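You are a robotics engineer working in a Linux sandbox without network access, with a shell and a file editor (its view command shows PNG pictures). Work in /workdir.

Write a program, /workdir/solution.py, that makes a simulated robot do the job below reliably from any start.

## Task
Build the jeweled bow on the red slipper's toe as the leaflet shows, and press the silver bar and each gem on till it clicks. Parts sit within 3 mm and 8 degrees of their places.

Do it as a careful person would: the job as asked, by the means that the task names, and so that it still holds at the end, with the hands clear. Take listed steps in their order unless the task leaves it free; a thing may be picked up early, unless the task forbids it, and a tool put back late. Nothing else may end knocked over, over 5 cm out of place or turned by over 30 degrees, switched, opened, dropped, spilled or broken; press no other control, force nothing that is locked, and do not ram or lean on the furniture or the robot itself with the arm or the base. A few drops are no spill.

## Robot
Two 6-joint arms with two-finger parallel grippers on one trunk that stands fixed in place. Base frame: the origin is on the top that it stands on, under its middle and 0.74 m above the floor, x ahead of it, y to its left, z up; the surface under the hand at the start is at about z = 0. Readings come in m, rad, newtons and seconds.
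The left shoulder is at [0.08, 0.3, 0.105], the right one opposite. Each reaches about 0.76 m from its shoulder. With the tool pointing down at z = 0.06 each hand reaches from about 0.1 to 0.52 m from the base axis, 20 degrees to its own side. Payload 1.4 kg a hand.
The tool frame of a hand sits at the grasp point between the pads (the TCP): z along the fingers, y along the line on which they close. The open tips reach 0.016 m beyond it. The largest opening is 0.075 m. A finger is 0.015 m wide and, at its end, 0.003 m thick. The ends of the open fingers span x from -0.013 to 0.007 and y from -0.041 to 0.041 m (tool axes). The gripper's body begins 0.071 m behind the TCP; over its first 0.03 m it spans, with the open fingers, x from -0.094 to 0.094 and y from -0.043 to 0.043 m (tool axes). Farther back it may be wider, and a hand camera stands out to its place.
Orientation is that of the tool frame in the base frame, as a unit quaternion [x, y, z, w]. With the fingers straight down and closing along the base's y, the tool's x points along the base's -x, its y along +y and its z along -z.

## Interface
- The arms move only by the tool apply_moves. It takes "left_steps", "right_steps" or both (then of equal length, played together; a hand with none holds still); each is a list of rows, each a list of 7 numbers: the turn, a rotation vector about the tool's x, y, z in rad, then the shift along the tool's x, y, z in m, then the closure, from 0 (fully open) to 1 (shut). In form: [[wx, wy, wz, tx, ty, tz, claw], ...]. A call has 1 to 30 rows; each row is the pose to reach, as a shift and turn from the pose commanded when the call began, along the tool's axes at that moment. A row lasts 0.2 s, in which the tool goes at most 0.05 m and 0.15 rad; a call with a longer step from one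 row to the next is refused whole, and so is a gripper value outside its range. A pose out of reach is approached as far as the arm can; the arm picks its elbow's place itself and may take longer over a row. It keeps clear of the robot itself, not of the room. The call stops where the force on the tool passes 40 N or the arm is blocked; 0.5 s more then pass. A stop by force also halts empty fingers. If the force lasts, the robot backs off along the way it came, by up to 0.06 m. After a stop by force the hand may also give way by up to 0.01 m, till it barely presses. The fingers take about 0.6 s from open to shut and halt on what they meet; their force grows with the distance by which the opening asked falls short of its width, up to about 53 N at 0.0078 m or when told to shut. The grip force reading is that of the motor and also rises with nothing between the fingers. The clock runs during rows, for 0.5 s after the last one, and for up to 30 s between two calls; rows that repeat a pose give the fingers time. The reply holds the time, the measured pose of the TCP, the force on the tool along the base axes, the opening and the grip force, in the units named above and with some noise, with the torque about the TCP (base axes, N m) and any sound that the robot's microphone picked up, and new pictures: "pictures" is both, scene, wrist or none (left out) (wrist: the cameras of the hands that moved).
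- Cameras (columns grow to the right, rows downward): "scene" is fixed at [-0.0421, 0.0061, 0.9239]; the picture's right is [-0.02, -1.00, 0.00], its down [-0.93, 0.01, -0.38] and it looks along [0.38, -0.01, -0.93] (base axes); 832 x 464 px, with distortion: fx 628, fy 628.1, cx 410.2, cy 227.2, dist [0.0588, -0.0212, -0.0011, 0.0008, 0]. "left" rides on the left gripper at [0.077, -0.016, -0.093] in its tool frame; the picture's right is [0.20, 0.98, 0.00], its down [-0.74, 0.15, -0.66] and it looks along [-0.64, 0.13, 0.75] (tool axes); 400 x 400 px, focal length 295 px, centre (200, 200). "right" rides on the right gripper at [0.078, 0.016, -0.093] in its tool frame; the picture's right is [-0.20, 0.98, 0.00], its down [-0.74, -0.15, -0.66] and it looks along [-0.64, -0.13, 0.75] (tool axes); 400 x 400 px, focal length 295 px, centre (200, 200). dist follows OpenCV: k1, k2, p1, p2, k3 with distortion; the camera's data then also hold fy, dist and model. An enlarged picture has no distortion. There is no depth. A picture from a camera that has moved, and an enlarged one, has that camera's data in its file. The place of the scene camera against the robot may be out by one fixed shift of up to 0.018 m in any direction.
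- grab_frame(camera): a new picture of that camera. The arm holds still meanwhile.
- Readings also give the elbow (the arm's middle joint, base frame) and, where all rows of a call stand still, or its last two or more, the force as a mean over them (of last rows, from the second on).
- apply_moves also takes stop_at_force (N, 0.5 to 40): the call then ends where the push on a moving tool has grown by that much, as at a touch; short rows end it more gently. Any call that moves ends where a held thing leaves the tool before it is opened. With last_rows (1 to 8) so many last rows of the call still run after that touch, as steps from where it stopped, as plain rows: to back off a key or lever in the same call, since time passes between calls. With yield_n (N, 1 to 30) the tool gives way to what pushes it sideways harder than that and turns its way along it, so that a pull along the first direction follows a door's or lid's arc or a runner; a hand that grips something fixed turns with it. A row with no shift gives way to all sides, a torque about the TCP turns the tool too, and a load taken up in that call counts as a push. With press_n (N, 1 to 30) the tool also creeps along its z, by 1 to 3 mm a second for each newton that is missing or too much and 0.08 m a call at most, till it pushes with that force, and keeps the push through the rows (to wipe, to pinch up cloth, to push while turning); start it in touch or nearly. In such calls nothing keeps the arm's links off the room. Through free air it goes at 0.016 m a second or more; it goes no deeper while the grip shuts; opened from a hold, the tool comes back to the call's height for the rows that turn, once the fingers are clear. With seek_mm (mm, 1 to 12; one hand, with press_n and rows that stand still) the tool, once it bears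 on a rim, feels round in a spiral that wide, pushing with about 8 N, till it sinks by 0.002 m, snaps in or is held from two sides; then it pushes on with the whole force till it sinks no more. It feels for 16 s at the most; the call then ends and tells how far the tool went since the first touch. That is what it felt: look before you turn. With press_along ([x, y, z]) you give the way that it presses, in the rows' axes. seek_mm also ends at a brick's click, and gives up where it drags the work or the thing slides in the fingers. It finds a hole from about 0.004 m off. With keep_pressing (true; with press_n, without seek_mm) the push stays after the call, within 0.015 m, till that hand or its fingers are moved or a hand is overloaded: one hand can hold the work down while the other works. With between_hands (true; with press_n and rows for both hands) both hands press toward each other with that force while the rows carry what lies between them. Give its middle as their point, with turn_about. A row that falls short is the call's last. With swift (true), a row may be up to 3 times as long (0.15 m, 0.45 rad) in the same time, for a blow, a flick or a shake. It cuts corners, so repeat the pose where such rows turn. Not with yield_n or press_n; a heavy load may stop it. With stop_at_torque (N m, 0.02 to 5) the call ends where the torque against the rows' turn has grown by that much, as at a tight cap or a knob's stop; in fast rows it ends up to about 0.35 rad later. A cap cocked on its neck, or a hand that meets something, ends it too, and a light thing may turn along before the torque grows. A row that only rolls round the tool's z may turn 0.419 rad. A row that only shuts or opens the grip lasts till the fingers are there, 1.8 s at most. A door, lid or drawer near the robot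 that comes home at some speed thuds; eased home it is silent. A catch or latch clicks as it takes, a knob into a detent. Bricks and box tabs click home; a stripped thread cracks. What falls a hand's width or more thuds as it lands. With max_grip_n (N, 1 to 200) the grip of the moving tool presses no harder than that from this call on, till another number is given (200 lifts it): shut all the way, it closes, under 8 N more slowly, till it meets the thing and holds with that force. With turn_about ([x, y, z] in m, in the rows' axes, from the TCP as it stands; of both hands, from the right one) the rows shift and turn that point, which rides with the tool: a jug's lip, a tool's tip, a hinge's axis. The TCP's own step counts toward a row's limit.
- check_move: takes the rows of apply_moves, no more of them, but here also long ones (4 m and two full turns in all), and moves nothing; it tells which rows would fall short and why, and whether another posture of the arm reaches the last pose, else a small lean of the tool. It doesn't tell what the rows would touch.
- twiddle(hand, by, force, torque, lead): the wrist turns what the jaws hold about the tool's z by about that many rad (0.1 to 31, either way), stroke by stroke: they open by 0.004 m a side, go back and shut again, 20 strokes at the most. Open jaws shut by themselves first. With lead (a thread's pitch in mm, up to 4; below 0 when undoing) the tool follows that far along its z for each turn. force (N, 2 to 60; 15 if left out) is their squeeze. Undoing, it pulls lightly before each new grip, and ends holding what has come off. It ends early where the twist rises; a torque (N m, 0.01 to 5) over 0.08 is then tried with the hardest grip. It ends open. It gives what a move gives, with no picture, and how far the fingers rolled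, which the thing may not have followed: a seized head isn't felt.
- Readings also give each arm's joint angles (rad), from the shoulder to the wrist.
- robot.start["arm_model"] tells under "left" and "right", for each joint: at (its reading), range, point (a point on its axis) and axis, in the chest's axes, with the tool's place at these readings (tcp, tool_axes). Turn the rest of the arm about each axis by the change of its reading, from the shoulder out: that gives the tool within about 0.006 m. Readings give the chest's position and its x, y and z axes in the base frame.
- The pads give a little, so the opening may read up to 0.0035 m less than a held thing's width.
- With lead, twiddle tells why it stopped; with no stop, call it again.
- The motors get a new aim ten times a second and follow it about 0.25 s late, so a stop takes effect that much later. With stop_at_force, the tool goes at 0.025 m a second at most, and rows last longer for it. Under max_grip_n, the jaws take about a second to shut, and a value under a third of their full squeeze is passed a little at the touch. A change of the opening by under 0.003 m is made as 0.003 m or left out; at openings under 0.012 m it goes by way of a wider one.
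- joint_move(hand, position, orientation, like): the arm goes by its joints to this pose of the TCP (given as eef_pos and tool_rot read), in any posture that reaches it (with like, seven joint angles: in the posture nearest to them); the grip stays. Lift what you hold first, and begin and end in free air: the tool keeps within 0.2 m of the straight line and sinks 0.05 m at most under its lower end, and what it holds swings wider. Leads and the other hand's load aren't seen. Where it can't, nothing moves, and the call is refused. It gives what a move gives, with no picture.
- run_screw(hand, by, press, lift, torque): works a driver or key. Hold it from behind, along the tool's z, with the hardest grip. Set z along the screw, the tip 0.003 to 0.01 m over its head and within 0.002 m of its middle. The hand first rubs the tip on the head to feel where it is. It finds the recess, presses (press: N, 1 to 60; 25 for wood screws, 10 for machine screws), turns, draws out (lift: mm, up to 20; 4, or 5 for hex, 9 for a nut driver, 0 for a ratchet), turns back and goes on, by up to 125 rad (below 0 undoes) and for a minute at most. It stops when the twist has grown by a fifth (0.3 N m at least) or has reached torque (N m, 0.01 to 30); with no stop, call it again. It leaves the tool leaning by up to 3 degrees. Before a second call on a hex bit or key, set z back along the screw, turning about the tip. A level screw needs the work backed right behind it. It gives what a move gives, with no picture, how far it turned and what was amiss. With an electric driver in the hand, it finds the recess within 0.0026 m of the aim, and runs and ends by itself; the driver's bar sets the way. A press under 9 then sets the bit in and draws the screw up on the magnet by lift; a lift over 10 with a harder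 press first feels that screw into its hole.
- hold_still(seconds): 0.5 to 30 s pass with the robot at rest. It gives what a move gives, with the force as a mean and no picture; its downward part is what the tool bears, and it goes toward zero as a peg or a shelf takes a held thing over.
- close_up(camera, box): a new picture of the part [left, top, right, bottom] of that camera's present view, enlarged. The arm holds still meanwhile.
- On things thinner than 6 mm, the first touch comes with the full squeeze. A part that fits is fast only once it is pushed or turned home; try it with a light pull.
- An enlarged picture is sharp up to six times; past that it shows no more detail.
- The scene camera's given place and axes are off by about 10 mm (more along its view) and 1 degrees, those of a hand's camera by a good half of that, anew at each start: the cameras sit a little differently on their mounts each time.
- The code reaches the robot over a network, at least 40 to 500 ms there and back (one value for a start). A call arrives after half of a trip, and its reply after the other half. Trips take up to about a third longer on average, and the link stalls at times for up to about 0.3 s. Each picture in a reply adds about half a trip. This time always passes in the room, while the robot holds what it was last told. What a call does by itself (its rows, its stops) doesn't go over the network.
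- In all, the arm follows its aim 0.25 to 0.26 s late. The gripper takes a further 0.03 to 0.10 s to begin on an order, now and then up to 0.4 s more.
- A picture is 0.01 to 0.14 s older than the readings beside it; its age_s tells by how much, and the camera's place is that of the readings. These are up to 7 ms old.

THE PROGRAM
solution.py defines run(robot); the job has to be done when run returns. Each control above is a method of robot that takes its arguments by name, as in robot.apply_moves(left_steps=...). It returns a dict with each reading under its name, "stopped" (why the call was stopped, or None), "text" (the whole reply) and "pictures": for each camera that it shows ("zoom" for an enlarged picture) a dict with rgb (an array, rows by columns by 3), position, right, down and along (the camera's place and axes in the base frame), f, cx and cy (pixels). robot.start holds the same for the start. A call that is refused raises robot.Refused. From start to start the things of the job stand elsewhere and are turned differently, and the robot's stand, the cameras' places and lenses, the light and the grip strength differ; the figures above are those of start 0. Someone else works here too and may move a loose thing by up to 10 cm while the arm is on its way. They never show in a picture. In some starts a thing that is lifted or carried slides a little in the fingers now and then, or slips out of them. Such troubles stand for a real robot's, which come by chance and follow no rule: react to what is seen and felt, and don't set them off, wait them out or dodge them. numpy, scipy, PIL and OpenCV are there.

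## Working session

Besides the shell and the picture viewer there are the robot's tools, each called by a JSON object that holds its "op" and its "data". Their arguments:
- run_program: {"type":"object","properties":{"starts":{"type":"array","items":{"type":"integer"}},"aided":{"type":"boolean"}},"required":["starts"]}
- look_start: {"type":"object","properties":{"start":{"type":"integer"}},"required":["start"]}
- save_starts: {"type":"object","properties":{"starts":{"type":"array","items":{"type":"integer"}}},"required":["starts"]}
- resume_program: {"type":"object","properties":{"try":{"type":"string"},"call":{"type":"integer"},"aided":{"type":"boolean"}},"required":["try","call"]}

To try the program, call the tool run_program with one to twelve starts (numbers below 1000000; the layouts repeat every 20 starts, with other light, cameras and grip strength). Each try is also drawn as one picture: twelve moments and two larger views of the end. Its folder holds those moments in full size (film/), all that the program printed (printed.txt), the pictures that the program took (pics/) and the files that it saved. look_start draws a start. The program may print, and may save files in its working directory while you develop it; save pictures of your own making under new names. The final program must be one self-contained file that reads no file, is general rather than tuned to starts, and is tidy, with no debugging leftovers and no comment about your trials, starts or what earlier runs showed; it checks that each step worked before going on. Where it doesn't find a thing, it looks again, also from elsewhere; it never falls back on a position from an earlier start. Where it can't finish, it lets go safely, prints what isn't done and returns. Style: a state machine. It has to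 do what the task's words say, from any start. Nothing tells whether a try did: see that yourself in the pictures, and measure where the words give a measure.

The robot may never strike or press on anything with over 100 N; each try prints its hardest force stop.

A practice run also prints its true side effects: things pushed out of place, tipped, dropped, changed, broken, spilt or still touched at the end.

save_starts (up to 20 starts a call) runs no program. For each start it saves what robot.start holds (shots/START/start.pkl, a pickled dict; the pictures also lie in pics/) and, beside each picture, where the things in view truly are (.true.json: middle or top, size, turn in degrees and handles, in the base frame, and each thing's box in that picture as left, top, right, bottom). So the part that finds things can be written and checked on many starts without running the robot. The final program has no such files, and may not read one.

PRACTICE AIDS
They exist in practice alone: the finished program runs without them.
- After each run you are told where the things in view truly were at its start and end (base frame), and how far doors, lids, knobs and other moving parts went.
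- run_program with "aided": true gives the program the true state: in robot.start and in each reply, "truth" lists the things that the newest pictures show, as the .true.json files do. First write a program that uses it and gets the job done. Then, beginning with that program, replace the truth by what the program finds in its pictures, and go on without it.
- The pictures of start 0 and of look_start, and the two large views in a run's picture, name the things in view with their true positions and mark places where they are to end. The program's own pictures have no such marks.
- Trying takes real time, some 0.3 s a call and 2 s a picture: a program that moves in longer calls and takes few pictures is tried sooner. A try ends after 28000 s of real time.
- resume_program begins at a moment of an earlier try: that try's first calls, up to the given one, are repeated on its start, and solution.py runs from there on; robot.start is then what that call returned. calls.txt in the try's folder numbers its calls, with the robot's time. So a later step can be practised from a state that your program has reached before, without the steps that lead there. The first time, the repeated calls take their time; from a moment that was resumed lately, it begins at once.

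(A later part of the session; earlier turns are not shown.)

```bash
cd /workdir && cat src/h_see.py
```

```text
# ---------------------------------------------------------------- measuring the parts

def colouring(view, paint):
    """For each pixel, how strongly it has the paint's colour: plainly from 1 on."""
    r, g, b = np.moveaxis(view.features(1.0)[..., :3], 2, 0)
    return {"red": (r - np.maximum(g, b)) / 0.33, "green": (g - np.maximum(r, b)) / 0.14,
            "blue": (b - np.maximum(r, g)) / 0.12, "gold": (g - b) / 0.27 * (np.abs(r - g - 0.11) < 0.11)}[paint]


def cover(view, scene, grow):
    """The pixels that these things, in the camera's frame, cover when grown by some metres."""
    mask = np.zeros(view.rgb.shape[:2], np.uint8)
    for shape, T in scene:
        for corners in shape.corners:
            C = carry(T, corners)
            pairs = (C[:, None] + np.linspace(0, 1, 9)[:, None, None, None] * (C - C[:, None])).reshape(-1, 3)
            C = C if C[:, 2].min() > 0.02 else pairs[pairs[:, 2] > 0.02]
            if len(C):
                uv = view.project(C)[:, None] + COMPASS[::4] * (view.f * grow / C[:, 2, None, None])
                hull = cv2.convexHull(np.clip(uv, -2e4, 2e4).reshape(-1, 2).astype(np.int32))
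                cv2.fillConvexPoly(mask, hull, 1)
    return mask > 0


def strangers(view, T, world, paint, without=(), grow=0.003):
    """The pixels of a colour that no known thing explains; the board's frame is at T."""
    alike = {"red": [(SLIPPER, T @ world.plate)], "blue": [(POST, T @ world.base)]}
    explained = cover(view, alike.get(paint, []), grow)
    for thing in sorted(world.things, key=lambda t: t.seated):
        if thing.T is not None and thing not in without:
            if thing.kind.paint == paint:
                explained |= cover(view, [(thing.shape, T @ thing.T)], grow)
            elif thing.seated:
                explained &= ~cover(view, [(thing.shape, T @ thing.T)], 0)
    drawings = [(LEAFLET, T @ world.leaflet @ flat(0.014, y, 0.02)) for y in (-0.2, 0, 0.2)]
    return (colouring(view, paint) > 1) & ~explained & ~cover(view, drawings, 0)


def patches(mask):
    count, labels = cv2.connectedComponents(cv2.morphologyEx(mask.astype(np.uint8), cv2.MORPH_OPEN,
                                                             np.ones((2, 2), np.uint8)))
    found = np.argwhere(labels)
    order = labels[tuple(found.T)]
    return [found[order == k, ::-1].astype(float) for k in range(1, count)]


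def spot(view, T, world, kind, without=(), anywhere=False, hand=()):
    """Poses in which things of a kind seem to lie, but for the known ones; the likeliest first. Unless
    they may be anywhere, the slipper is passed over."""
    if kind is BAR:
        return spot_bar(view, T, world, without, hand)
    ground, stack = ([(shape, T @ P) for shape, P in scene] for scene in (world.fixed(), world.stack()))
    found = []
    for uv in patches(strangers(view, T, world, kind.paint, without)):
        ray = view.rays(uv.mean(0))
        low, high = (cast(scene, ray[None])[0][0] for scene in (ground, stack))
        down = -(ray @ T[:3, 2])
        if np.isfinite(low) and down > 0.05:
            depth = min(low, high) - 0.006 / down
            X = carry(inv(T), ray * depth)
            size = len(uv) * (depth / view.f) ** 2 / kind.area
            ahead, aside, _ = carry(inv(world.leaflet), X)
            within = abs(X[0]) < 0.32 and abs(X[1]) < 0.5 and (ahead < 0.002 or abs(aside) > 0.23)
            if (0.25 if kind.gem else 0.13) < size < 3 and within and (anywhere or low < high):
                found.append((abs(np.log(size)) + (high < low), frame(None, X - kind.shape.middle)))
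    return [P for _, P in sorted(found, key=lambda item: item[0])]


def spot_bar(view, T, world, without, hand):
    """Level poses in which the bar fits what is colourless but not plain; the likeliest first."""
    xs, ys, near = (np.arange(-r, r + MM, 2 * MM) for r in (0.26, 0.44, 0.06))
    spots = grid(xs, ys, [0.02]).reshape(len(xs), len(ys), 3)
    X = carry(T, spots)
    uv = view.project(X)
    known = cover(view, [(shape, T @ P) for shape, P in world.scene(without)[2:]] + list(hand), 0.004)
    clear = view.holds(uv, 2) & (X[..., 2] > 0.05) & (X[..., 2] < view.f * 2 * MM)
    clear &= sample(np.float32(known), uv) == 0
    features = sample(view.features(0.7), uv)
    plain = cv2.medianBlur(np.uint8(np.clip(features[..., 3] - 4, 0, 2.8) * 90), 31) / 90 + 4
    edges = np.hypot(*np.gradient(features[..., 3])) / 0.08 + np.abs(features[..., 3] - plain) / 0.5
    sign = np.float32(np.minimum(edges, 1) * (np.ptp(features[..., :3], axis=2) < 0.1) * clear)
    yaws, scores = np.arange(0, 180, 5) * DEG, []
    for yaw in yaws:
        gap = BAR.shape.distance(grid(near, near, [0.0048]) @ rot(UP * yaw)).reshape(len(near), -1)
        inside, around = gap < 0.001, (gap > 0.004) & (gap < 0.01)
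        scores.append(cv2.filter2D(sign, -1, inside / inside.sum() - around / around.sum()))
    score, yaw, found = np.max(scores, 0), yaws[np.argmax(scores, 0)], []
    while len(found) < 3 and score.max() > 0.3:
        best = np.unravel_index(score.argmax(), score.shape)
        found.append(frame(rot(UP * yaw[best]), spots[best] - UP * 0.004))
        score[np.linalg.norm(spots - spots[best], axis=2) < 0.04] = 0
    return found


class Blot:
    """The colour of a flat part in a picture, in which the board's frame is at T. Each pixel votes for or
    against the part being there, and less so where glare or something else may hide it."""

    def __init__(self, view, T, world, thing, hand):
        self.view, self.T, self.shape = view, T, thing.shape
        X, own, self.size = carry(T, thing.middle()), np.zeros(view.rgb.shape[:2], np.uint8), 300
        for uv in patches(strangers(view, T, world, thing.kind.paint, [thing], 0.0015) & ~cover(view, hand, 0)):
            if np.linalg.norm(uv - view.project(X), axis=1).min() < 0.06 * view.f / X[2]:
                own[tuple(uv[:, ::-1].astype(int).T)] = 1
                self.size = max(self.size, len(uv))
        votes = np.clip((colouring(view, thing.kind.paint) - 0.6) / 0.4, -1, 1)
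        votes = np.where(votes > 0, votes * cv2.dilate(own, np.ones((3, 3))), votes * (view.rgb.max(2) < 250))
        votes *= np.where(cover(view, [(shape, T @ P) for shape, P in world.stack()], 0) & (votes < 0), 0.6, 1)
        votes = np.float32(votes * ~cover(view, hand, 0.001))
        self.votes = {n: cv2.resize(votes, None, fx=1 / n, fy=1 / n, interpolation=cv2.INTER_AREA) for n in (1, 2, 4)}

    def count(self, poses, coarse):
        """The votes that the part gathers in each pose."""
        C, votes = self.T @ poses, self.votes[coarse]
        pieces = [self.view.project(X @ C[:, :3, :3].transpose(0, 2, 1) + C[:, None, :3, 3])
                  for X in self.shape.corners]
        pieces = [np.int32(np.clip((uv + 0.5) / coarse - 0.5, -999, 999) * 16) for uv in pieces]
        counts = []
        for outlines in zip(*pieces):
            mask = np.zeros_like(votes)
            for uv in outlines:
                cv2.fillConvexPoly(mask, cv2.convexHull(uv), 1, shift=4)
            counts.append(np.sum(mask * votes))
        return np.array(counts) * coarse ** 2


def match(blots, poses, coarse=1):
    """How well a flat part covers its colour in each pose: about 1 at best."""
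    return np.sum([blot.count(poses, coarse) for blot in blots], 0) / sum(blot.size for blot in blots)


def part_pose(thing, blots):
    """The pose, at any tilt, in which a flat part covers its colour best in these pictures, and how well.
    It is found by many climbs from random poses."""
    rng, middle = np.random.default_rng(0), thing.shape.middle
    toward = unit(inv(blots[-1].T)[:3, 3] - thing.middle())
    R = Rotation.from_quat(rng.standard_normal((4000, 4))).as_matrix()
    X = thing.middle() + rng.normal(0, 0.008, (4000, 3)) + np.outer(rng.normal(0, 0.015, 4000), toward)
    R[:200], X[0] = thing.T[:3, :3], thing.middle()
    score = match(blots, frames(R, X - R @ middle), 4)
    for climbers, trials, coarse, strides in ((100, 15, 4, (16, 14, 12, 10, 8, 6)), (12, 40, 2, (8, 6, 5, 4, 3, 3)),
                                              (1, 80, 1, (4, 3, 2, 2, 1, 1, 0.5))):
        best = np.argsort(-score)[:climbers]
        R, X = R[best], X[best]
        for stride in strides:
            x = rng.normal(0, stride, (climbers, trials, 7)) * np.linspace(0, 1, trials)[:, None]
            R = rot(x[..., :3].reshape(-1, 3) * DEG) @ np.repeat(R, trials, 0)
            X = (X[:, None] + (0.4 * x[..., 3:6] + x[..., 6:] * toward) * MM).reshape(-1, 3)
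            score = match(blots, frames(R, X - R @ middle), coarse)
            best = score.reshape(climbers, trials).argmax(1) + trials * np.arange(climbers)
            R, X, score = R[best], X[best], score[best]
    R = R[0] if R[0, 2, 2] > 0 else R[0] * [1, -1, -1]
    return frame(R, X[0] - R @ middle), score[0]


class Sight:
    """A gem's patch `uv` in a picture, in which the board's frame is at T: how far it reaches in each
    direction, and points on the edges between its facets with their normals."""

    def __init__(self, view, T, uv, scale):
        self.view, self.T, self.scale, self.reach = view, T, scale, (uv @ COMPASS.T).max(0)
        inside = cv2.fillConvexPoly(np.zeros(view.rgb.shape[:2], np.uint8), cv2.convexHull(uv.astype(np.int32)), 1)
        inside = cv2.distanceTransform(inside, cv2.DIST_L2, 3) > 0.6 * scale
        dy, dx = np.gradient(view.features(0.16 * scale)[..., 3])
        grain = np.median(np.hypot(dx, dy)[inside]) + 1e-5
        edges = cv2.Canny(*(np.int16(np.clip(20 * d / grain, -2e4, 2e4)) for d in (dx, dy)), 80, 140, L2gradient=True)
        rows, columns = np.nonzero((edges > 0) & inside)
        some = np.random.default_rng(0).permutation(len(rows))[:120]
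        self.points = np.c_[columns, rows][some].astype(float)
        self.normals = unit(np.c_[dx[rows, columns], dy[rows, columns]][some])

    def outline_misses(self, shape, middle, turns):
        """For each turn of the shape about its middle: the shift in mm that fits it best to the patch,
        and how far off it is then. Facets that are seen aslant lose their colour."""
        corners_of = np.abs(shape.planes[:, :3] @ shape.points.T + shape.planes[:, 3:]) < 1e-6
        shown = (unit(inv(self.T)[:3, 3] - middle) @ turns @ shape.planes[:, :3].T > 0.28) @ corners_of
        uv = self.view.project(carry(self.T, middle + (shape.points - shape.middle) @ turns.transpose(0, 2, 1)))
        misses = (self.reach - (uv @ COMPASS.T - 1e3 * ~shown[..., None]).max(1)) / self.scale
        free = np.c_[COMPASS, np.ones(len(COMPASS))]
        shifts = misses @ np.linalg.pinv(free).T
        return shifts[:, :2], np.log1p(((misses - shifts @ free.T) / 0.35) ** 2).mean(1)

    def facet_misses(self, shape, middle, turns, shifts):
        """For each turn and shift, the share of the edges in the picture that the shape lacks."""
        ends = self.view.project(carry(self.T, middle + np.einsum("tij,eaj->teai", turns, shape.ends - shape.middle)))
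        facing = np.einsum("ti,efi->tef", unit(inv(self.T)[:3, 3] - middle) @ turns, shape.faces).min(2) > 0
        run = (ends[:, :, 1] - ends[:, :, 0]) / self.scale
        along, half = unit(run), np.linalg.norm(run, axis=2)[..., None] / 2
        centre, points = ends.mean(2) / self.scale + shifts[:, None], self.points.T / self.scale
        across = along[..., ::-1] * [1, -1]
        aside, beyond = (np.abs(d @ points - np.sum(d * centre, 2)[..., None]) for d in (across, along))
        gaps = aside ** 2 + np.maximum(beyond - half, 0) ** 2 + (1.2 * along @ self.normals.T) ** 2
        gaps = np.where(facing[..., None], gaps, 9).min(1)
        return np.sum(gaps / (gaps + 0.35 ** 2), 1) / (len(self.points) + 10)


def gem_sight(view, T, world, gem):
    """The sight of a gem that lies near its supposed place, or None."""
    X = carry(T, gem.middle())
    scale = MM * view.f / X[2]
    mask = strangers(view, T, world, gem.kind.paint, [gem], grow=0.001).astype(np.uint8)
    disc = lambda mm: cv2.getStructuringElement(cv2.MORPH_ELLIPSE, (2 * int(mm * scale / 2) + 1,) * 2)
    mask = cv2.morphologyEx(cv2.morphologyEx(mask, cv2.MORPH_OPEN, disc(0.5)), cv2.MORPH_CLOSE, disc(3))
    area = gem.kind.area * (scale / MM) ** 2
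    found = [uv for uv in patches(mask) if 0.5 < len(uv) / area < 1.9 and view.holds(uv, 2).all()]
    if found:
        return Sight(view, T, min(found, key=lambda uv: np.linalg.norm(uv.mean(0) - view.project(X))), scale)


def gem_turns(kind):
    """Ways in which a gem may be turned, their tilts in degrees, and how unlikely each is to last."""
    period, facets = 360 / kind.turns, np.arange(0, 90, 10) if kind is RED_GEM else [0, 15]
    angles = [grid([0], [0, 180], np.arange(0, period, 2.5)), grid(np.arange(0, 360, 3), [90], [period / 2 % 45])]
    angles += [grid(np.linspace(0, 360, int(44 * np.sin(t * DEG)) + 1, endpoint=False), [t], facets)
               for t in np.arange(7.5, 180, 7.5)]
    unlikely = 0.1 * np.repeat(np.arange(len(angles)) > 1, [len(a) for a in angles])
    angles = np.vstack(angles)
    return Rotation.from_euler("ZYZ", angles, degrees=True).as_matrix(), angles[:, 1], unlikely


def gem_pose(world, gem, sights):
    """The pose that fits the sights of a gem best, how badly (about 0.3 for a good fit), and by how much
    it leads any other tilt."""
    shape, middle, scene = gem.shape, gem.middle(), world.scene([gem])
    turns, tilts, cost = gem_turns(gem.kind)
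    for _ in range(2):
        shifts, misses = zip(*(sight.outline_misses(shape, middle, turns) for sight in sights))
        rough = cost + 0.6 * np.mean(misses, 0)
        keep = np.concatenate([np.flatnonzero(tilts == t)[np.argsort(rough[tilts == t])[:12 if t % 90 else 30]]
                               for t in np.unique(tilts)])
        turns, tilts, cost, shifts = turns[keep], tilts[keep], cost[keep], np.array(shifts)[:, keep]
        total = rough[keep] + np.mean([s.facet_misses(shape, middle, turns, d) for s, d in zip(sights, shifts)], 0)
        best = total.argmin()
        X = middle + (shape.points - shape.middle) @ turns[best].T
        foot = X[X[:, 2] < X[:, 2].min() + 0.0012].mean(0)
        rows, pulls = [0.2 * UP], [0.2 * (world.floor(foot, middle[2] + 0.012, scene)[0] - X[:, 2].min())]
        for sight, shift in zip(sights, shifts[:, best]):
            X = carry(sight.T, middle)
            rows += list(np.c_[np.eye(2), -X[:2] / X[2]] @ sight.T[:3, :3])
            pulls += list(shift * MM)
        middle = middle + np.linalg.lstsq(np.array(rows), np.array(pulls), rcond=None)[0]
    lead = total[np.abs(tilts - tilts[best]) > 25].min() - total[best]
    return frame(turns[best], middle - turns[best] @ shape.middle), total[best], lead


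def rest_on_floor(world, gem):
    """Sets a gem that lies flat on one of its faces exactly on the floor; tells whether it does."""
    X = carry(gem.T, gem.shape.points)
    floor = world.floor(X[X[:, 2] < X[:, 2].min() + 0.0012], X[:, 2].max(), world.scene([gem]))
    gap = X[:, 2].min() - floor.max()
    level = abs(wrap(tilt_of(gem.T), np.pi / 2)) < 2 * DEG and abs(gap) < 0.0022
    if level or -0.003 < gap < 0:
        gem.T = shifted(gem.T, -UP * gap)
    return level


def about(point, turn, shift, axes=np.eye(4)):
    """A prior whose turns are about `point` and whose directions are those of `axes`, both given
    in the frame of the thing."""
    return adjoint(frame(axes[:3, :3], point)) @ spread(turn, shift)


def framed(arm, view, thing):
    """An enlarged picture of a thing."""
    T = inv(arm.mount) @ arm.grip if thing is arm.held else inv(arm.camera()) @ thing.T
    return arm.close_up(view, carry(T, thing.shape.points), 2.2 if thing.kind.gem else 1.25)


def see_thing(arm, near, thing, turn, shift):
    """Measures a thing that lies about where it is thought to; the errors allowed are along the
    board's axes. Returns the fit, in the board's frame."""
    camera = arm.camera()
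    prior = about(thing.shape.middle, turn, shift, inv(thing.T))
    fit = measure(near, inv(camera) @ thing.T, prior, [(thing.shape, np.eye(4))], arm.around([thing]))
    fit.T = camera @ fit.T
    return fit


def hunt_bar(arm, view, bar):
    """The pose, level or tilted, in which the bar's outline matches the picture best."""
    fits, middle = [], frame(None, bar.shape.middle)
    for T in [bar.T] + spot_bar(view, inv(arm.camera()), arm.world, [bar], arm.hand()):
        for tilt in np.array([(0, 0, 0), (22, 0, 0), (-22, 0, 0), (0, 22, 0), (0, -22, 0)]) * DEG:
            bar.T = T @ middle @ frame(rot(tilt), UP * 0.01 * tilt.any()) @ inv(middle)
            fits.append(see_thing(arm, view, bar, (9, 9, 7), 6))
            if fits[-1].merit > 0.8:
                return fits[-1].T
    return max(fits, key=lambda fit: fit.merit).T


def hunt_part(arm, view, thing):
    """The pose in which a coloured flat part matches this picture and those before, unless it has moved."""
    T = inv(arm.camera())
    spots = spot(view, T, arm.world, thing.kind, [thing], True)
    if spots and not (thing.sights and thing.plain):
        thing.T = shifted(thing.T, carry(spots[0], thing.shape.middle) - thing.middle())
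    thing.sights = thing.sights[-2:] + [Blot(view, T, arm.world, thing, arm.hand())]
    pose, score = part_pose(thing, thing.sights)
    if score < 0.7 and len(thing.sights) > 1:
        alone = part_pose(thing, thing.sights[-1:])
        if alone[1] > score + 0.25:
            pose, thing.sights = alone[0], thing.sights[-1:]
    return pose


def see_part(arm, view, thing):
    """Measures a loose flat part wherever it lies in the picture; tells whether it was found."""
    near, before = framed(arm, view, thing), thing.T
    if thing.level:
        fit = see_thing(arm, near, thing, (0.1, 0.1, 2), (2, 2, 0.1))
        if fit.merit > 0.6:
            thing.T, thing.plain = fit.T, True
            thing.level = arm.world.support(thing)[1]
            return True
    thing.T = (hunt_bar if thing.kind is BAR else hunt_part)(arm, view, thing)
    near = near if apart(before, thing.T)[0] < 0.008 else framed(arm, view, thing)
    fits = [Fit(thing.T), see_thing(arm, near, thing, 4, 2)]
    height, steady = arm.world.support(thing)
    if steady and tilt_of(fits[1].T) < 12 * DEG:
        thing.T = flat(*fits[1].T[:2, 3], height, yaw_of(fits[1].T))
        fits.append(see_thing(arm, near, thing, (0.1, 0.1, 2), (3, 3, 0.1)))
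    merits = [fit.merit for fit in fits]
    if thing.kind is not BAR:
        merits = match(thing.sights, np.array([fit.T for fit in fits])) - 0.15
    best = np.argmax(merits + np.array([0, 0.05, 0.1][:len(fits)]))
    thing.T, thing.level, thing.plain = fits[best].T, best == 2 and fits[2].merit > 0.45, merits[best] > 0.6
    return merits[best] > 0.45


def hidden(arm, thing):
    """The share of a thing that other things hide from the hand's camera."""
    X = carry(thing.T, thing.shape.points)
    X = carry(inv(arm.camera()), X[X[:, 2] > X[:, 2].min() + 0.002])
    return (cast(arm.around([thing]), unit(X))[0] < np.linalg.norm(X, axis=1) - 0.002).mean()


def line_of_sight(T, X):
    """Points that look like X to a camera in which the board's frame is at T, a little above and below X."""
    ray = X - inv(T)[:3, 3]
    return X + np.outer(np.linspace(-0.015, 0.015, 21), ray / ray[2])


def follow_gem(world, gem, T, X):
    """Takes a gem to X, where it seems to lie, or to where this line of sight crosses the last one.
    Tells whether it could as well lie at another height, as it may by the board's edge."""
    line = line_of_sight(T, X)
    if not gem.sights:
        gem.guess(shifted(gem.T, X - gem.middle()))
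    elif cdist(line, [gem.middle()]).min() > 0.0055:
        gaps = cdist(line, line_of_sight(gem.sights[-1].T, gem.middle())).min(1)
        if gaps.min() < 0.003:
            gem.T = shifted(gem.T, line[gaps.argmin()] - gem.middle())
        else:
            gem.guess(shifted(gem.T, X - gem.middle()))
    lying = np.abs(line[:, 2] - world.floor(line) - 0.0065) < 0.002
    return np.any(np.abs(line[lying, 2] - X[2]) > 0.008)


def see_gem(arm, view, gem):
    """Measures a loose gem wherever it lies in the picture; tells whether it was found. On the insole it
    runs into its mirror image, so only its place is taken."""
    world, T = arm.world, inv(arm.camera())
    places = [carry(P, gem.shape.middle) for P in spot(view, T, world, gem.kind, [gem], True)]
    if not places:
        return False
    doubtful = follow_gem(world, gem, T, min(places, key=lambda X: np.linalg.norm(X - gem.middle())))
    if world.in_slipper(gem):
        gem.T = flat(*(gem.middle() - gem.shape.middle))
        return True
    near, miss = framed(arm, view, gem), np.inf
    sight = None if gem.sure and hidden(arm, gem) else gem_sight(near, T, world, gem)
    if sight:
        gem.sights = gem.sights[-1:] + [sight]
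        gem.T, miss, lead = gem_pose(world, gem, gem.sights)
        if miss > 0.6 and len(gem.sights) > 1:
            alone = gem_pose(world, gem, [sight])
            if alone[1] < miss - 0.15:
                gem.sights, (gem.T, miss, lead) = [sight], alone
        gem.plain = miss < 0.6 and lead > 0.15 and (len(gem.sights) > 1 or not doubtful)
    gem.level = rest_on_floor(world, gem)
    tip, sink = (0.1, 0.1) if gem.level else (3, 0.7)
    fit = see_thing(arm, near, gem, (tip, tip, 3), (1, 1, sink))
    if fit.share > 0.55:
        gem.T = fit.T
    return fit.share > 0.55 or miss < 0.8


def see_held(arm, near, turn, shift):
    """Measures how the held thing sits in the hand; the errors allowed are along the tool's axes."""
    thing, T = arm.held, inv(arm.mount) @ arm.grip
    prior = about(carry(inv(arm.grip), [0, 0, TIP - 0.003]), turn, shift, inv(arm.grip))
    if thing.kind.turns > 4:
        prior = np.c_[prior, [0, 0, 8 * DEG, 0, 0, 0]]
    fit = measure(near, T, prior, [(thing.shape, np.eye(4))], arm.around()[:-1])
    fit.T = arm.mount @ fit.T
    return fit


def crown(world):
    """The uppermost things on the slipper that are fast to one another."""
    seated = [t for t in world.things if t.seated]
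    return [t for t in seated if t.kind.clicks] or seated[-1:]


def see_stack(arm, near, top, turn, shift):
    """Measures where the slipper stands by these things on it. Returns the plate's fit."""
    world, camera = arm.world, arm.camera()
    parts = [(t.shape, inv(world.plate) @ t.T) for t in top] or [(SLIPPER, np.eye(4))]
    others = [(shape, T) for shape, T in arm.around(top) if top or shape is not SLIPPER]
    droop, edge = 7 * any(t.kind is RIBBON for t in top), frame(None, (-0.0108, 0, 0))
    T = inv(camera) @ world.plate @ edge @ step([0, -droop * DEG, 0, 0, 0, 0]) @ inv(edge)
    fit = measure(near, T, about(edge[:3, 3], (0.1, 0.1 + droop / 2, turn), (shift, shift, 0.1)), parts, others)
    plate = camera @ fit.T
    fit.T = flat(*carry(plate, UP * 0.0025)[:2], world.plate[2, 3], yaw_of(plate))
    return fit
```

```bash
cd /workdir && cat src/i_plan.py
```

```text
# ---------------------------------------------------------------- choosing grasps and places

DOWN = np.diag([-1.0, 1.0, -1.0])


def pointing(yaw, lean=0.0, swing=0.0):
    """The tool turned from straight down; a lean above 0 lowers the side without the camera."""
    return rot(UP * yaw) @ DOWN @ rot([0, lean, 0]) @ rot([swing, 0, 0])


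class Grasp:
    """The tool's pose in a thing's frame, the thing's width there, the gap to each open finger,
    how much is against this grasp, and whether the thing can be seated with it."""

    def __init__(self, R, tip, width, gap, cost, seats):
        self.T = frame(R, np.array(tip) * MM - R[:, 2] * TIP)
        self.width, self.opening, self.cost, self.seats = width * MM, (width + 2 * gap) * MM, cost, seats


def from_above(x, yaws, width, low, leans, cost=0.0, y=0.0, seats=True):
    """Grasps by two opposite sides, with the fingertips `low` above the underside."""
    return [Grasp(pointing(yaw * DEG, lean * DEG), (x, y, low + 4.5 * np.sin(abs(lean) * DEG)), width, gap,
                  cost + min((lean / 12) ** 2, 20 if seats else 3) + (gap < 5), seats)
            for yaw, lean, gap in grid(yaws, leans, [5, 3])]


def gem_grasps(kind):
    yaws = np.arange(0, 360, 90) if kind is RED_GEM else np.arange(15, 360, 30)
    width = 2 * kind.shape.high[0] / MM * (1 if kind is RED_GEM else 0.966)
    found = from_above(0, yaws, width, 4.8, [0, -10, 10, -20, 20, -30, 30])
    for yaw, lean, aside in grid(yaws, [0, -15, 15], [-2.5, 2.5]):
        x, y, _ = rot(UP * yaw * DEG) @ [aside, 0, 0]
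        found += from_above(x, [yaw], width, 4.8, [lean], 1.5, y)[:1]
    for yaw, lean, deep, height in grid(yaws, np.arange(40, 321, 10), [3.5, 2.2], [5, 7.5]):
        R = pointing(yaw * DEG, lean * DEG)
        found.append(Grasp(R, UP * height + R[:, 2] * deep, width, 4, 0.5 * (deep < 3) + (height > 5), False))
    for yaw, turn in grid(np.arange(0, 360, 15), [90, -90]):
        R = rot(UP * yaw * DEG) @ rot([turn * DEG, 0, 0])
        found.append(Grasp(R, UP * 6.25 + R[:, 2] * 3.5, 12.5, 3, 2, False))
    return found


def rescue_grasps(kind, width):
    """Grasps for a flat part that lies awkwardly: aslant by its edges, or by its two faces."""
    shape, leans, thickness = kind.shape, [0, -15, 15, -30, 30, -45, 45, -60], kind.shape.high[2] / MM
    places = {RIBBON: [(4, 0, 0, width), (-28, 19.3, -28, 20), (-28, -19.3, 28, 20)],
              BAR: [(0, y, 90, width) for y in (0, -28, 28)]}.get(kind, [(0, 0, 90, width)])
    found = [grasp for x, y, yaw, across in places
             for grasp in from_above(x, [yaw, yaw + 180], across, 0, leans, 5 + abs(y) / 15, y, False)]
    for yaw in np.arange(0, 360, 20) * DEG:
        way, tips = rot(UP * yaw)[:, 0], grid(np.arange(-48, 49, 8), np.arange(-56, 57, 8), [4.8])
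        inside = lambda back, aside: shape.distance((tips - back * way + aside * np.cross(UP, way)) * MM) < MM / 100
        for x, y, _ in tips[inside(0, 0) & inside(6, 3) & inside(6, -3) & ~inside(13, 0)]:
            found += [Grasp(np.c_[np.cross(side, way), side, way], (x, y, thickness / 2), thickness, 6,
                            6 + np.hypot(x, y) / 15, False) for side in (UP, -UP)]
    X = edge_points(shape, 0.004)
    return [grasp for grasp in found if all(part.distance(carry(inv(grasp.T @ P), X)).min() > 0
                                            for part, P in hand_parts(grasp.width + 0.002))]


@lru_cache(None)
def grasps(kind):
    if kind.gem:
        return gem_grasps(kind)
    if kind is RIBBON:
        return from_above(5, [0], 34, 0.8, [0, -10, 10, -20]) + rescue_grasps(kind, 34)
    width, low = {LARGE_BOW: (26, 0.8), SMALL_BOW: (24, 0.8), BAR: (20, 1.7)}[kind]
    return (from_above(0, [90, -90], width, low, [0, -10, 10, -20, 20])
            + from_above(0, [90, -90], width, 2.3, [0, -10, 10, -30, 30], cost=4) + rescue_grasps(kind, width))


def hand_gaps(arm, poses, openings, without):
    """How near the hand alone comes to anything at each pose."""
    finger = np.broadcast_to(FINGER_POINTS, (len(poses),) + FINGER_POINTS.shape).copy()
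    finger[..., 1] += np.reshape(openings, (-1, 1)) / 2
    body = np.vstack([PALM_POINTS, carry(arm.mount, [0, 0, -0.012])])
    X = np.concatenate([finger, finger * [1, -1, 1], np.broadcast_to(body, (len(poses),) + body.shape)], 1)
    radius = np.r_[FINGER_MARGIN, FINGER_MARGIN, [0.008] * len(PALM_POINTS), 0.025]
    return arm.world.clearance(X @ poses[:, :3, :3].transpose(0, 2, 1) + poses[:, None, :3, 3], radius, without)


def backed(poses, distance):
    """Poses drawn back by the steepest way that runs along the fingers' pads."""
    across = poses[..., :3, 1]
    return shifted(poses, distance * unit(UP - across[..., 2:] * across))


def shunning(arm, T, opening, thing, gap):
    """The pose T for taking a thing, moved a little along the pads if other things are nearer than `gap`."""
    shifts = np.outer(np.linspace(-0.002, 0.002, 9), np.cross(T[:3, 1], UP))
    poses = shifted(np.array([T] * len(shifts)), shifts)
    gaps = hand_gaps(arm, backed(poses, 0.004), [opening] * len(poses), [thing])
    return poses[np.argmax(np.minimum(gaps, gap) - 0.4 * np.linalg.norm(shifts, axis=1))]


def strain(arm, poses, rise):
    """What it costs the arm to be at these poses and above them; inf if it cannot. A stretched arm is unsteady."""
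    q = arm.joints(poses)
    room = np.minimum(arm.room(q), arm.room(arm.joints(backed(poses, rise))))
    return np.where(room > 0.035, 12 * np.maximum(0.16 - room, 0) + (np.maximum(0.8 - q[:, 2], 0) / 0.1) ** 2, np.inf)


def reachable(arm, T, opening, rise, without):
    """Whether the whole arm is free, or at most grazes something, at T and on the way up from there."""
    path = [arm.joints(backed(T, h)) for h in (0, rise / 2, rise)]
    return min(arm.room(q) for q in path) > 0.02 and arm.clearance(path, opening, without).min() > -0.002


def picks(arm, thing):
    """The grasps by which the arm can take the thing where it lies, with their costs."""
    options = [g for g in grasps(thing.kind) if (thing.T @ g.T)[2, 2] < -np.cos(47 * DEG)]
    if not options:
        return []
    poses = thing.T @ np.array([g.T for g in options])
    cost = strain(arm, poses, HOVER) + [g.cost for g in options] + 4 * poses[:, 2, 1] ** 2
    for side, T in thing.tried:
        alike = (np.linalg.norm(poses[:, :3, 3] - T[:3, 3], axis=1) < 0.01) & (side == arm.side)
        cost += 3 * alike * (np.sum(poses[:, :3, :3] * T[:3, :3], (1, 2)) > 2.9)
    keep = np.flatnonzero(np.isfinite(cost))
    if not len(keep):
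        return []
    poses, openings = poses[keep], [options[k].opening for k in keep]
    low, high = (hand_gaps(arm, backed(poses, h), openings, [thing]) for h in (0, 0.004))
    cost = cost[keep] + np.maximum(0.004 - high, 0) / 0.001 + (low < 0.0004) * (12 - low / 0.0001)
    return [(c, options[k]) for c, k, gap in zip(cost, keep, np.minimum(low, high)) if gap > -0.002]


def seatings(arm, kind, grasp, seat, thing):
    """The cost of seating a thing so grasped, and the turn in which it is best seated."""
    turns = kind.symmetries
    if turns.shape[0] > 4:
        turns = np.concatenate([turns, turns @ flat(0, 0, 0, np.pi / len(turns))])
    poses = seat @ turns @ grasp.T
    cost = strain(arm, poses, kind.depth + 0.015) + (6 if kind.turns > 4 else 2) * kind.gem * poses[:, 1, 1] ** 2
    for k in np.flatnonzero(np.isfinite(cost)):
        q = arm.bearing(arm.joints(poses[k]), inv(grasp.T)[:3, 3], -max(kind.pushes, default=0) * UP)
        gaps = hand_gaps(arm, lifted(poses[[k, k]], [0, 0.002]), [grasp.width, grasp.width + 0.006], [thing])
        cost[k] += 20 * max(-arm.room(q), 0) + (np.inf if gaps.min() < 0 else max(0.0038 - gaps[1], 0) / 0.0005)
    for k in np.argsort(cost)[:6]:
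        if np.isfinite(cost[k]) and reachable(arm, poses[k], grasp.width + 0.008, kind.depth + 0.015, [thing]):
            return cost[k], turns[k]
    return np.inf, None


class Plan:
    """Which arm takes a thing how, and the turn in which it is seated or else the pose in which it
    is set down for another grasp."""

    def __init__(self, cost, arm, grasp, turn=None, rest=None):
        self.cost, self.arm, self.grasp, self.turn, self.rest = cost, arm, grasp, turn, rest


def free_spots(world, arm, thing):
    """Level places on the pad, board or table with room around them, away from the robot's body."""
    size = 0.017 if thing.kind.gem else np.abs(thing.shape.points[:, :2]).max() * 0.8
    spots = grid(np.arange(-0.17, 0.11, 0.02), np.arange(-0.375, 0.3, 0.02), [0])
    spots[:, 2] = world.floor(spots)
    rim = spots[:, None] + np.c_[COMPASS[::3], np.zeros(12)] * size
    level = np.ptp(np.c_[world.floor(rim.reshape(-1, 3)).reshape(rim.shape[:2]), spots[:, 2]], axis=1) < 0.001
    others = world.stack() + world.loose([thing]) + [(HOLDERS, np.eye(4))]
    feet = world.base[:3, 3], arm.foot(), arm.other.foot()
    room = np.min([shape.distance(carry(inv(T), spots + UP * 0.008)) for shape, T in others]
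                  + [np.hypot(*(spots - X).T[:2]) - 0.085 for X in feet], 0)
    good = level & (room > min(size + 0.025, 0.064))
    return spots[good], room[good]


def work_left(kind, tilt):
    """What it is likely to cost to go on with a thing that is let go at this tilt."""
    if not kind.gem:
        return np.where(tilt < 55 * DEG, 3 * (tilt > 3 * DEG) + tilt / (8 * DEG), np.inf)
    return np.interp(tilt / DEG, [0, 5, 20, 32, 40, 68, 80, 95, 115, 150, 180],
                     [0, 0, 2, 8, 40, 40, 21, 20, 26, 38, 40])


def set_downs(arm, thing, options, spot, inward):
    """Plans to set the thing down on this spot, the more upright the better. A gem that stays on its
    side is to turn its face `inward`."""
    swings = [0] if thing.kind.gem else [0, -45, 45]
    turns = np.array([frame(pointing(*a)) for a in grid(np.arange(0, 360, 15), np.arange(-40, 36, 5), swings) * DEG])
    for price, grasp in options[:None if thing.kind.gem else 40]:
        poses = turns @ inv(grasp.T)
        total = price + work_left(thing.kind, np.arccos(np.clip(poses[:, 2, 2], -1, 1)))
        total += 1.5 * (np.hypot(*poses[:, :2, 2].T) - poses[:, :3, 2] @ inward) * (poses[:, 2, 2] < 0.55)
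        lowest = (poses[:, 2, :3] @ (thing.shape.points - thing.shape.middle).T).min(1)
        poses[:, :3, 3] = spot + np.outer(0.001 - lowest, UP) - poses[:, :3, :3] @ thing.shape.middle
        total += strain(arm, poses @ grasp.T, HOVER) + 3 * (1 + turns[:, 2, 2]) - 100 * lowest
        yield from (Plan(total[i], arm, grasp, rest=poses[i]) for i in np.argsort(total)[:24] if np.isfinite(total[i]))


def first_free(plans, thing):
    """The cheapest of these plans to set a thing down in which the arm meets nothing, or None."""
    plans = sorted(plans, key=lambda plan: plan.cost)
    for first in range(0, len(plans), 200):
        some = plans[first:first + 200]
        poses = np.array([plan.rest @ plan.grasp.T for plan in some])
        for plan, T, gap in zip(some, poses, hand_gaps(some[0].arm, poses, [p.grasp.opening for p in some], [thing])):
            arm, grasp = plan.arm, plan.grasp
            if (gap > 0.0005 and reachable(arm, T, grasp.opening, HOVER, [thing])
                    and (arm.held or reachable(arm, thing.T @ grasp.T, grasp.opening, HOVER, [thing]))):
                return plan


def plan_shift(world, thing, options, finishers):
    """A plan to set the thing down where, and as upright as, it is easier to take for seating, or None."""
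    spots, room = free_spots(world, finishers[0], thing)
    reach = {arm: np.linalg.norm((spots - arm.foot())[:, :2], axis=1) for arm in [*options, *finishers]}
    unhandy = np.min([((reach[arm] - 0.29) / 0.07) ** 2 for arm in finishers], 0)
    unhandy += 2 * (spots[:, 2] < 0.014) + 40 * np.maximum(0.09 - room, 0)
    for ranks in (slice(0, 7, 3), slice(10, 130, 20)):
        plans = []
        for arm in options:
            far = reach[arm]
            cost = unhandy + (np.maximum(far - 0.38, 0) / 0.03) ** 2 + (np.maximum(0.22 - far, 0) / 0.02) ** 2
            for k in np.argsort(cost)[ranks]:
                inward = unit((min(finishers, key=lambda a: reach[a][k]).foot() - spots[k]) * [1, 1, 0])
                plans += set_downs(arm, thing, [(price + cost[k], g) for price, g in options[arm]], spots[k], inward)
        plan = first_free(plans, thing)
        if plan:
            return plan


def plan_move(world, arms, thing, seat):
    """Plans to take the thing and seat it, or else to shift it."""
    kind, best = thing.kind, None
    options = {arm: sorted(((cost + (not arm.ready), grasp) for cost, grasp in picks(arm, thing)),
                           key=lambda item: item[0]) for arm in arms}
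    for arm in arms:
        for cost, grasp in options[arm]:
            if grasp.seats and thing.level and cost < (best.cost if best else 9):
                more, turn = seatings(arm, kind, grasp, seat, thing)
                if (cost + more < (best.cost if best else 9)
                        and reachable(arm, thing.T @ grasp.T, grasp.opening, HOVER, [thing])):
                    best = Plan(cost + more, arm, grasp, turn)
    if best:
        return best
    plain = [g for g in grasps(kind) if g.seats and g.cost < 5][::2][:14]
    finishers = [arm for arm in arms if any(np.isfinite(seatings(arm, kind, g, seat, thing)[0]) for g in plain)]
    if not finishers:
        raise Trouble(f"no hand reaches the seat of the {kind.name}")
    best = plan_shift(world, thing, options, finishers)
    if not best:
        raise Trouble(f"no hand can take the {kind.name} where it lies")
    return best


def vantage(arm, X, distance, unlike=None, thing=None):
    """A pose from which the hand's camera sees the point X ahead of its fingers: steeply, or aslant
    if a thing lies there in the open; from another side than the direction `unlike`. Returns it with its
    cost, or None."""
    angles = grid(np.arange(0, 360, 20), np.arange(-50, 31, 10), [-20, 0, 20]) * DEG
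    R = np.array([pointing(*a) for a in angles])
    ray = arm.mount[:3, :3] @ unit([0, -0.33, 1])
    poses = np.array([frame(r, X - r @ (arm.mount[:3, 3] + ray * distance)) for r in R])
    sight, q = R @ ray, arm.joints(poses)
    slant = np.arccos(np.clip(-sight[:, 2], -1, 1))
    best_slant, leeway = (0, 0.5) if not thing else (0, 0.1) if arm.world.in_slipper(thing) else (0.62, 0.15)
    cost = (strain(arm, poses, 0) + ((slant - best_slant) / leeway) ** 2 + (angles[:, 2] != 0)
            + 0.5 * np.nan_to_num(np.abs(q - arm.q).sum(1)))
    if thing and not thing.kind.gem:
        cost += 25 * np.maximum(0.55 - np.abs(sight @ thing.T[:3, 2]), 0)
    if unlike is not None:
        cost += 25 * np.maximum(0.85 - np.arccos(np.clip(sight @ unlike, -1, 1)), 0)
    halo, best = X + np.c_[COMPASS[::4] * 0.008, np.full(9, -0.003)], (np.inf, None)
    for k in np.argsort(cost)[:150]:
        if cost[k] >= best[0]:
            break
        if thing:
            T = inv(poses[k] @ arm.mount)
            C = np.vstack([carry(T, halo), carry(T, X) + np.c_[COMPASS[::4], np.zeros(9)] * 0.013])
            depth, paint = cast([(shape, T @ P) for shape, P in arm.world.scene([thing])], unit(C))
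            cost[k] += 1.5 * np.sum(depth[:9] < np.linalg.norm(C[:9], axis=1))
            cost[k] += 2 * np.isin(paint[9:], [PAINT[thing.kind.paint], PAINT["other"]]).sum()
        if cost[k] < best[0] and arm.clearance([q[k]], max(arm.width, 0.05))[0] > 0.014:
            best = cost[k], poses[k]
    return best if np.isfinite(best[0]) else None


def tamping(arm, thing, seat):
    """A pose in which the shut fingertips rest on the middle of a thing in its seat, and the point of
    the tool that touches it."""
    top = carry(seat, [0, 0, thing.shape.high[2] if thing.kind.gem else 0.0055])
    angles = grid(np.arange(0, 360, 15), [0, -8, 8, -16, 16]) * DEG
    tips = np.c_[-np.sign(angles[:, 1]) * 0.0045, 0 * angles[:, 1], 0 * angles[:, 1] + TIP]
    poses = np.array([frame(pointing(*a), top - pointing(*a) @ tip) for a, tip in zip(angles, tips)])
    cost = strain(arm, poses, 0.02) + 30 * np.abs(angles[:, 1])
    cost += np.nan_to_num(np.abs(arm.joints(poses) - arm.q).sum(1))
    cost += np.maximum(0.004 - hand_gaps(arm, lifted(poses, 0.002), np.zeros(len(poses)), [thing]), 0) / 0.0005
    for k in np.argsort(cost)[:12]:
        if np.isfinite(cost[k]) and reachable(arm, lifted(poses[k], 0.002), 0, 0.02, [thing]):
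            return poses[k], tips[k]
    raise Trouble(f"the fingertips do not reach the {thing.kind.name}")
```

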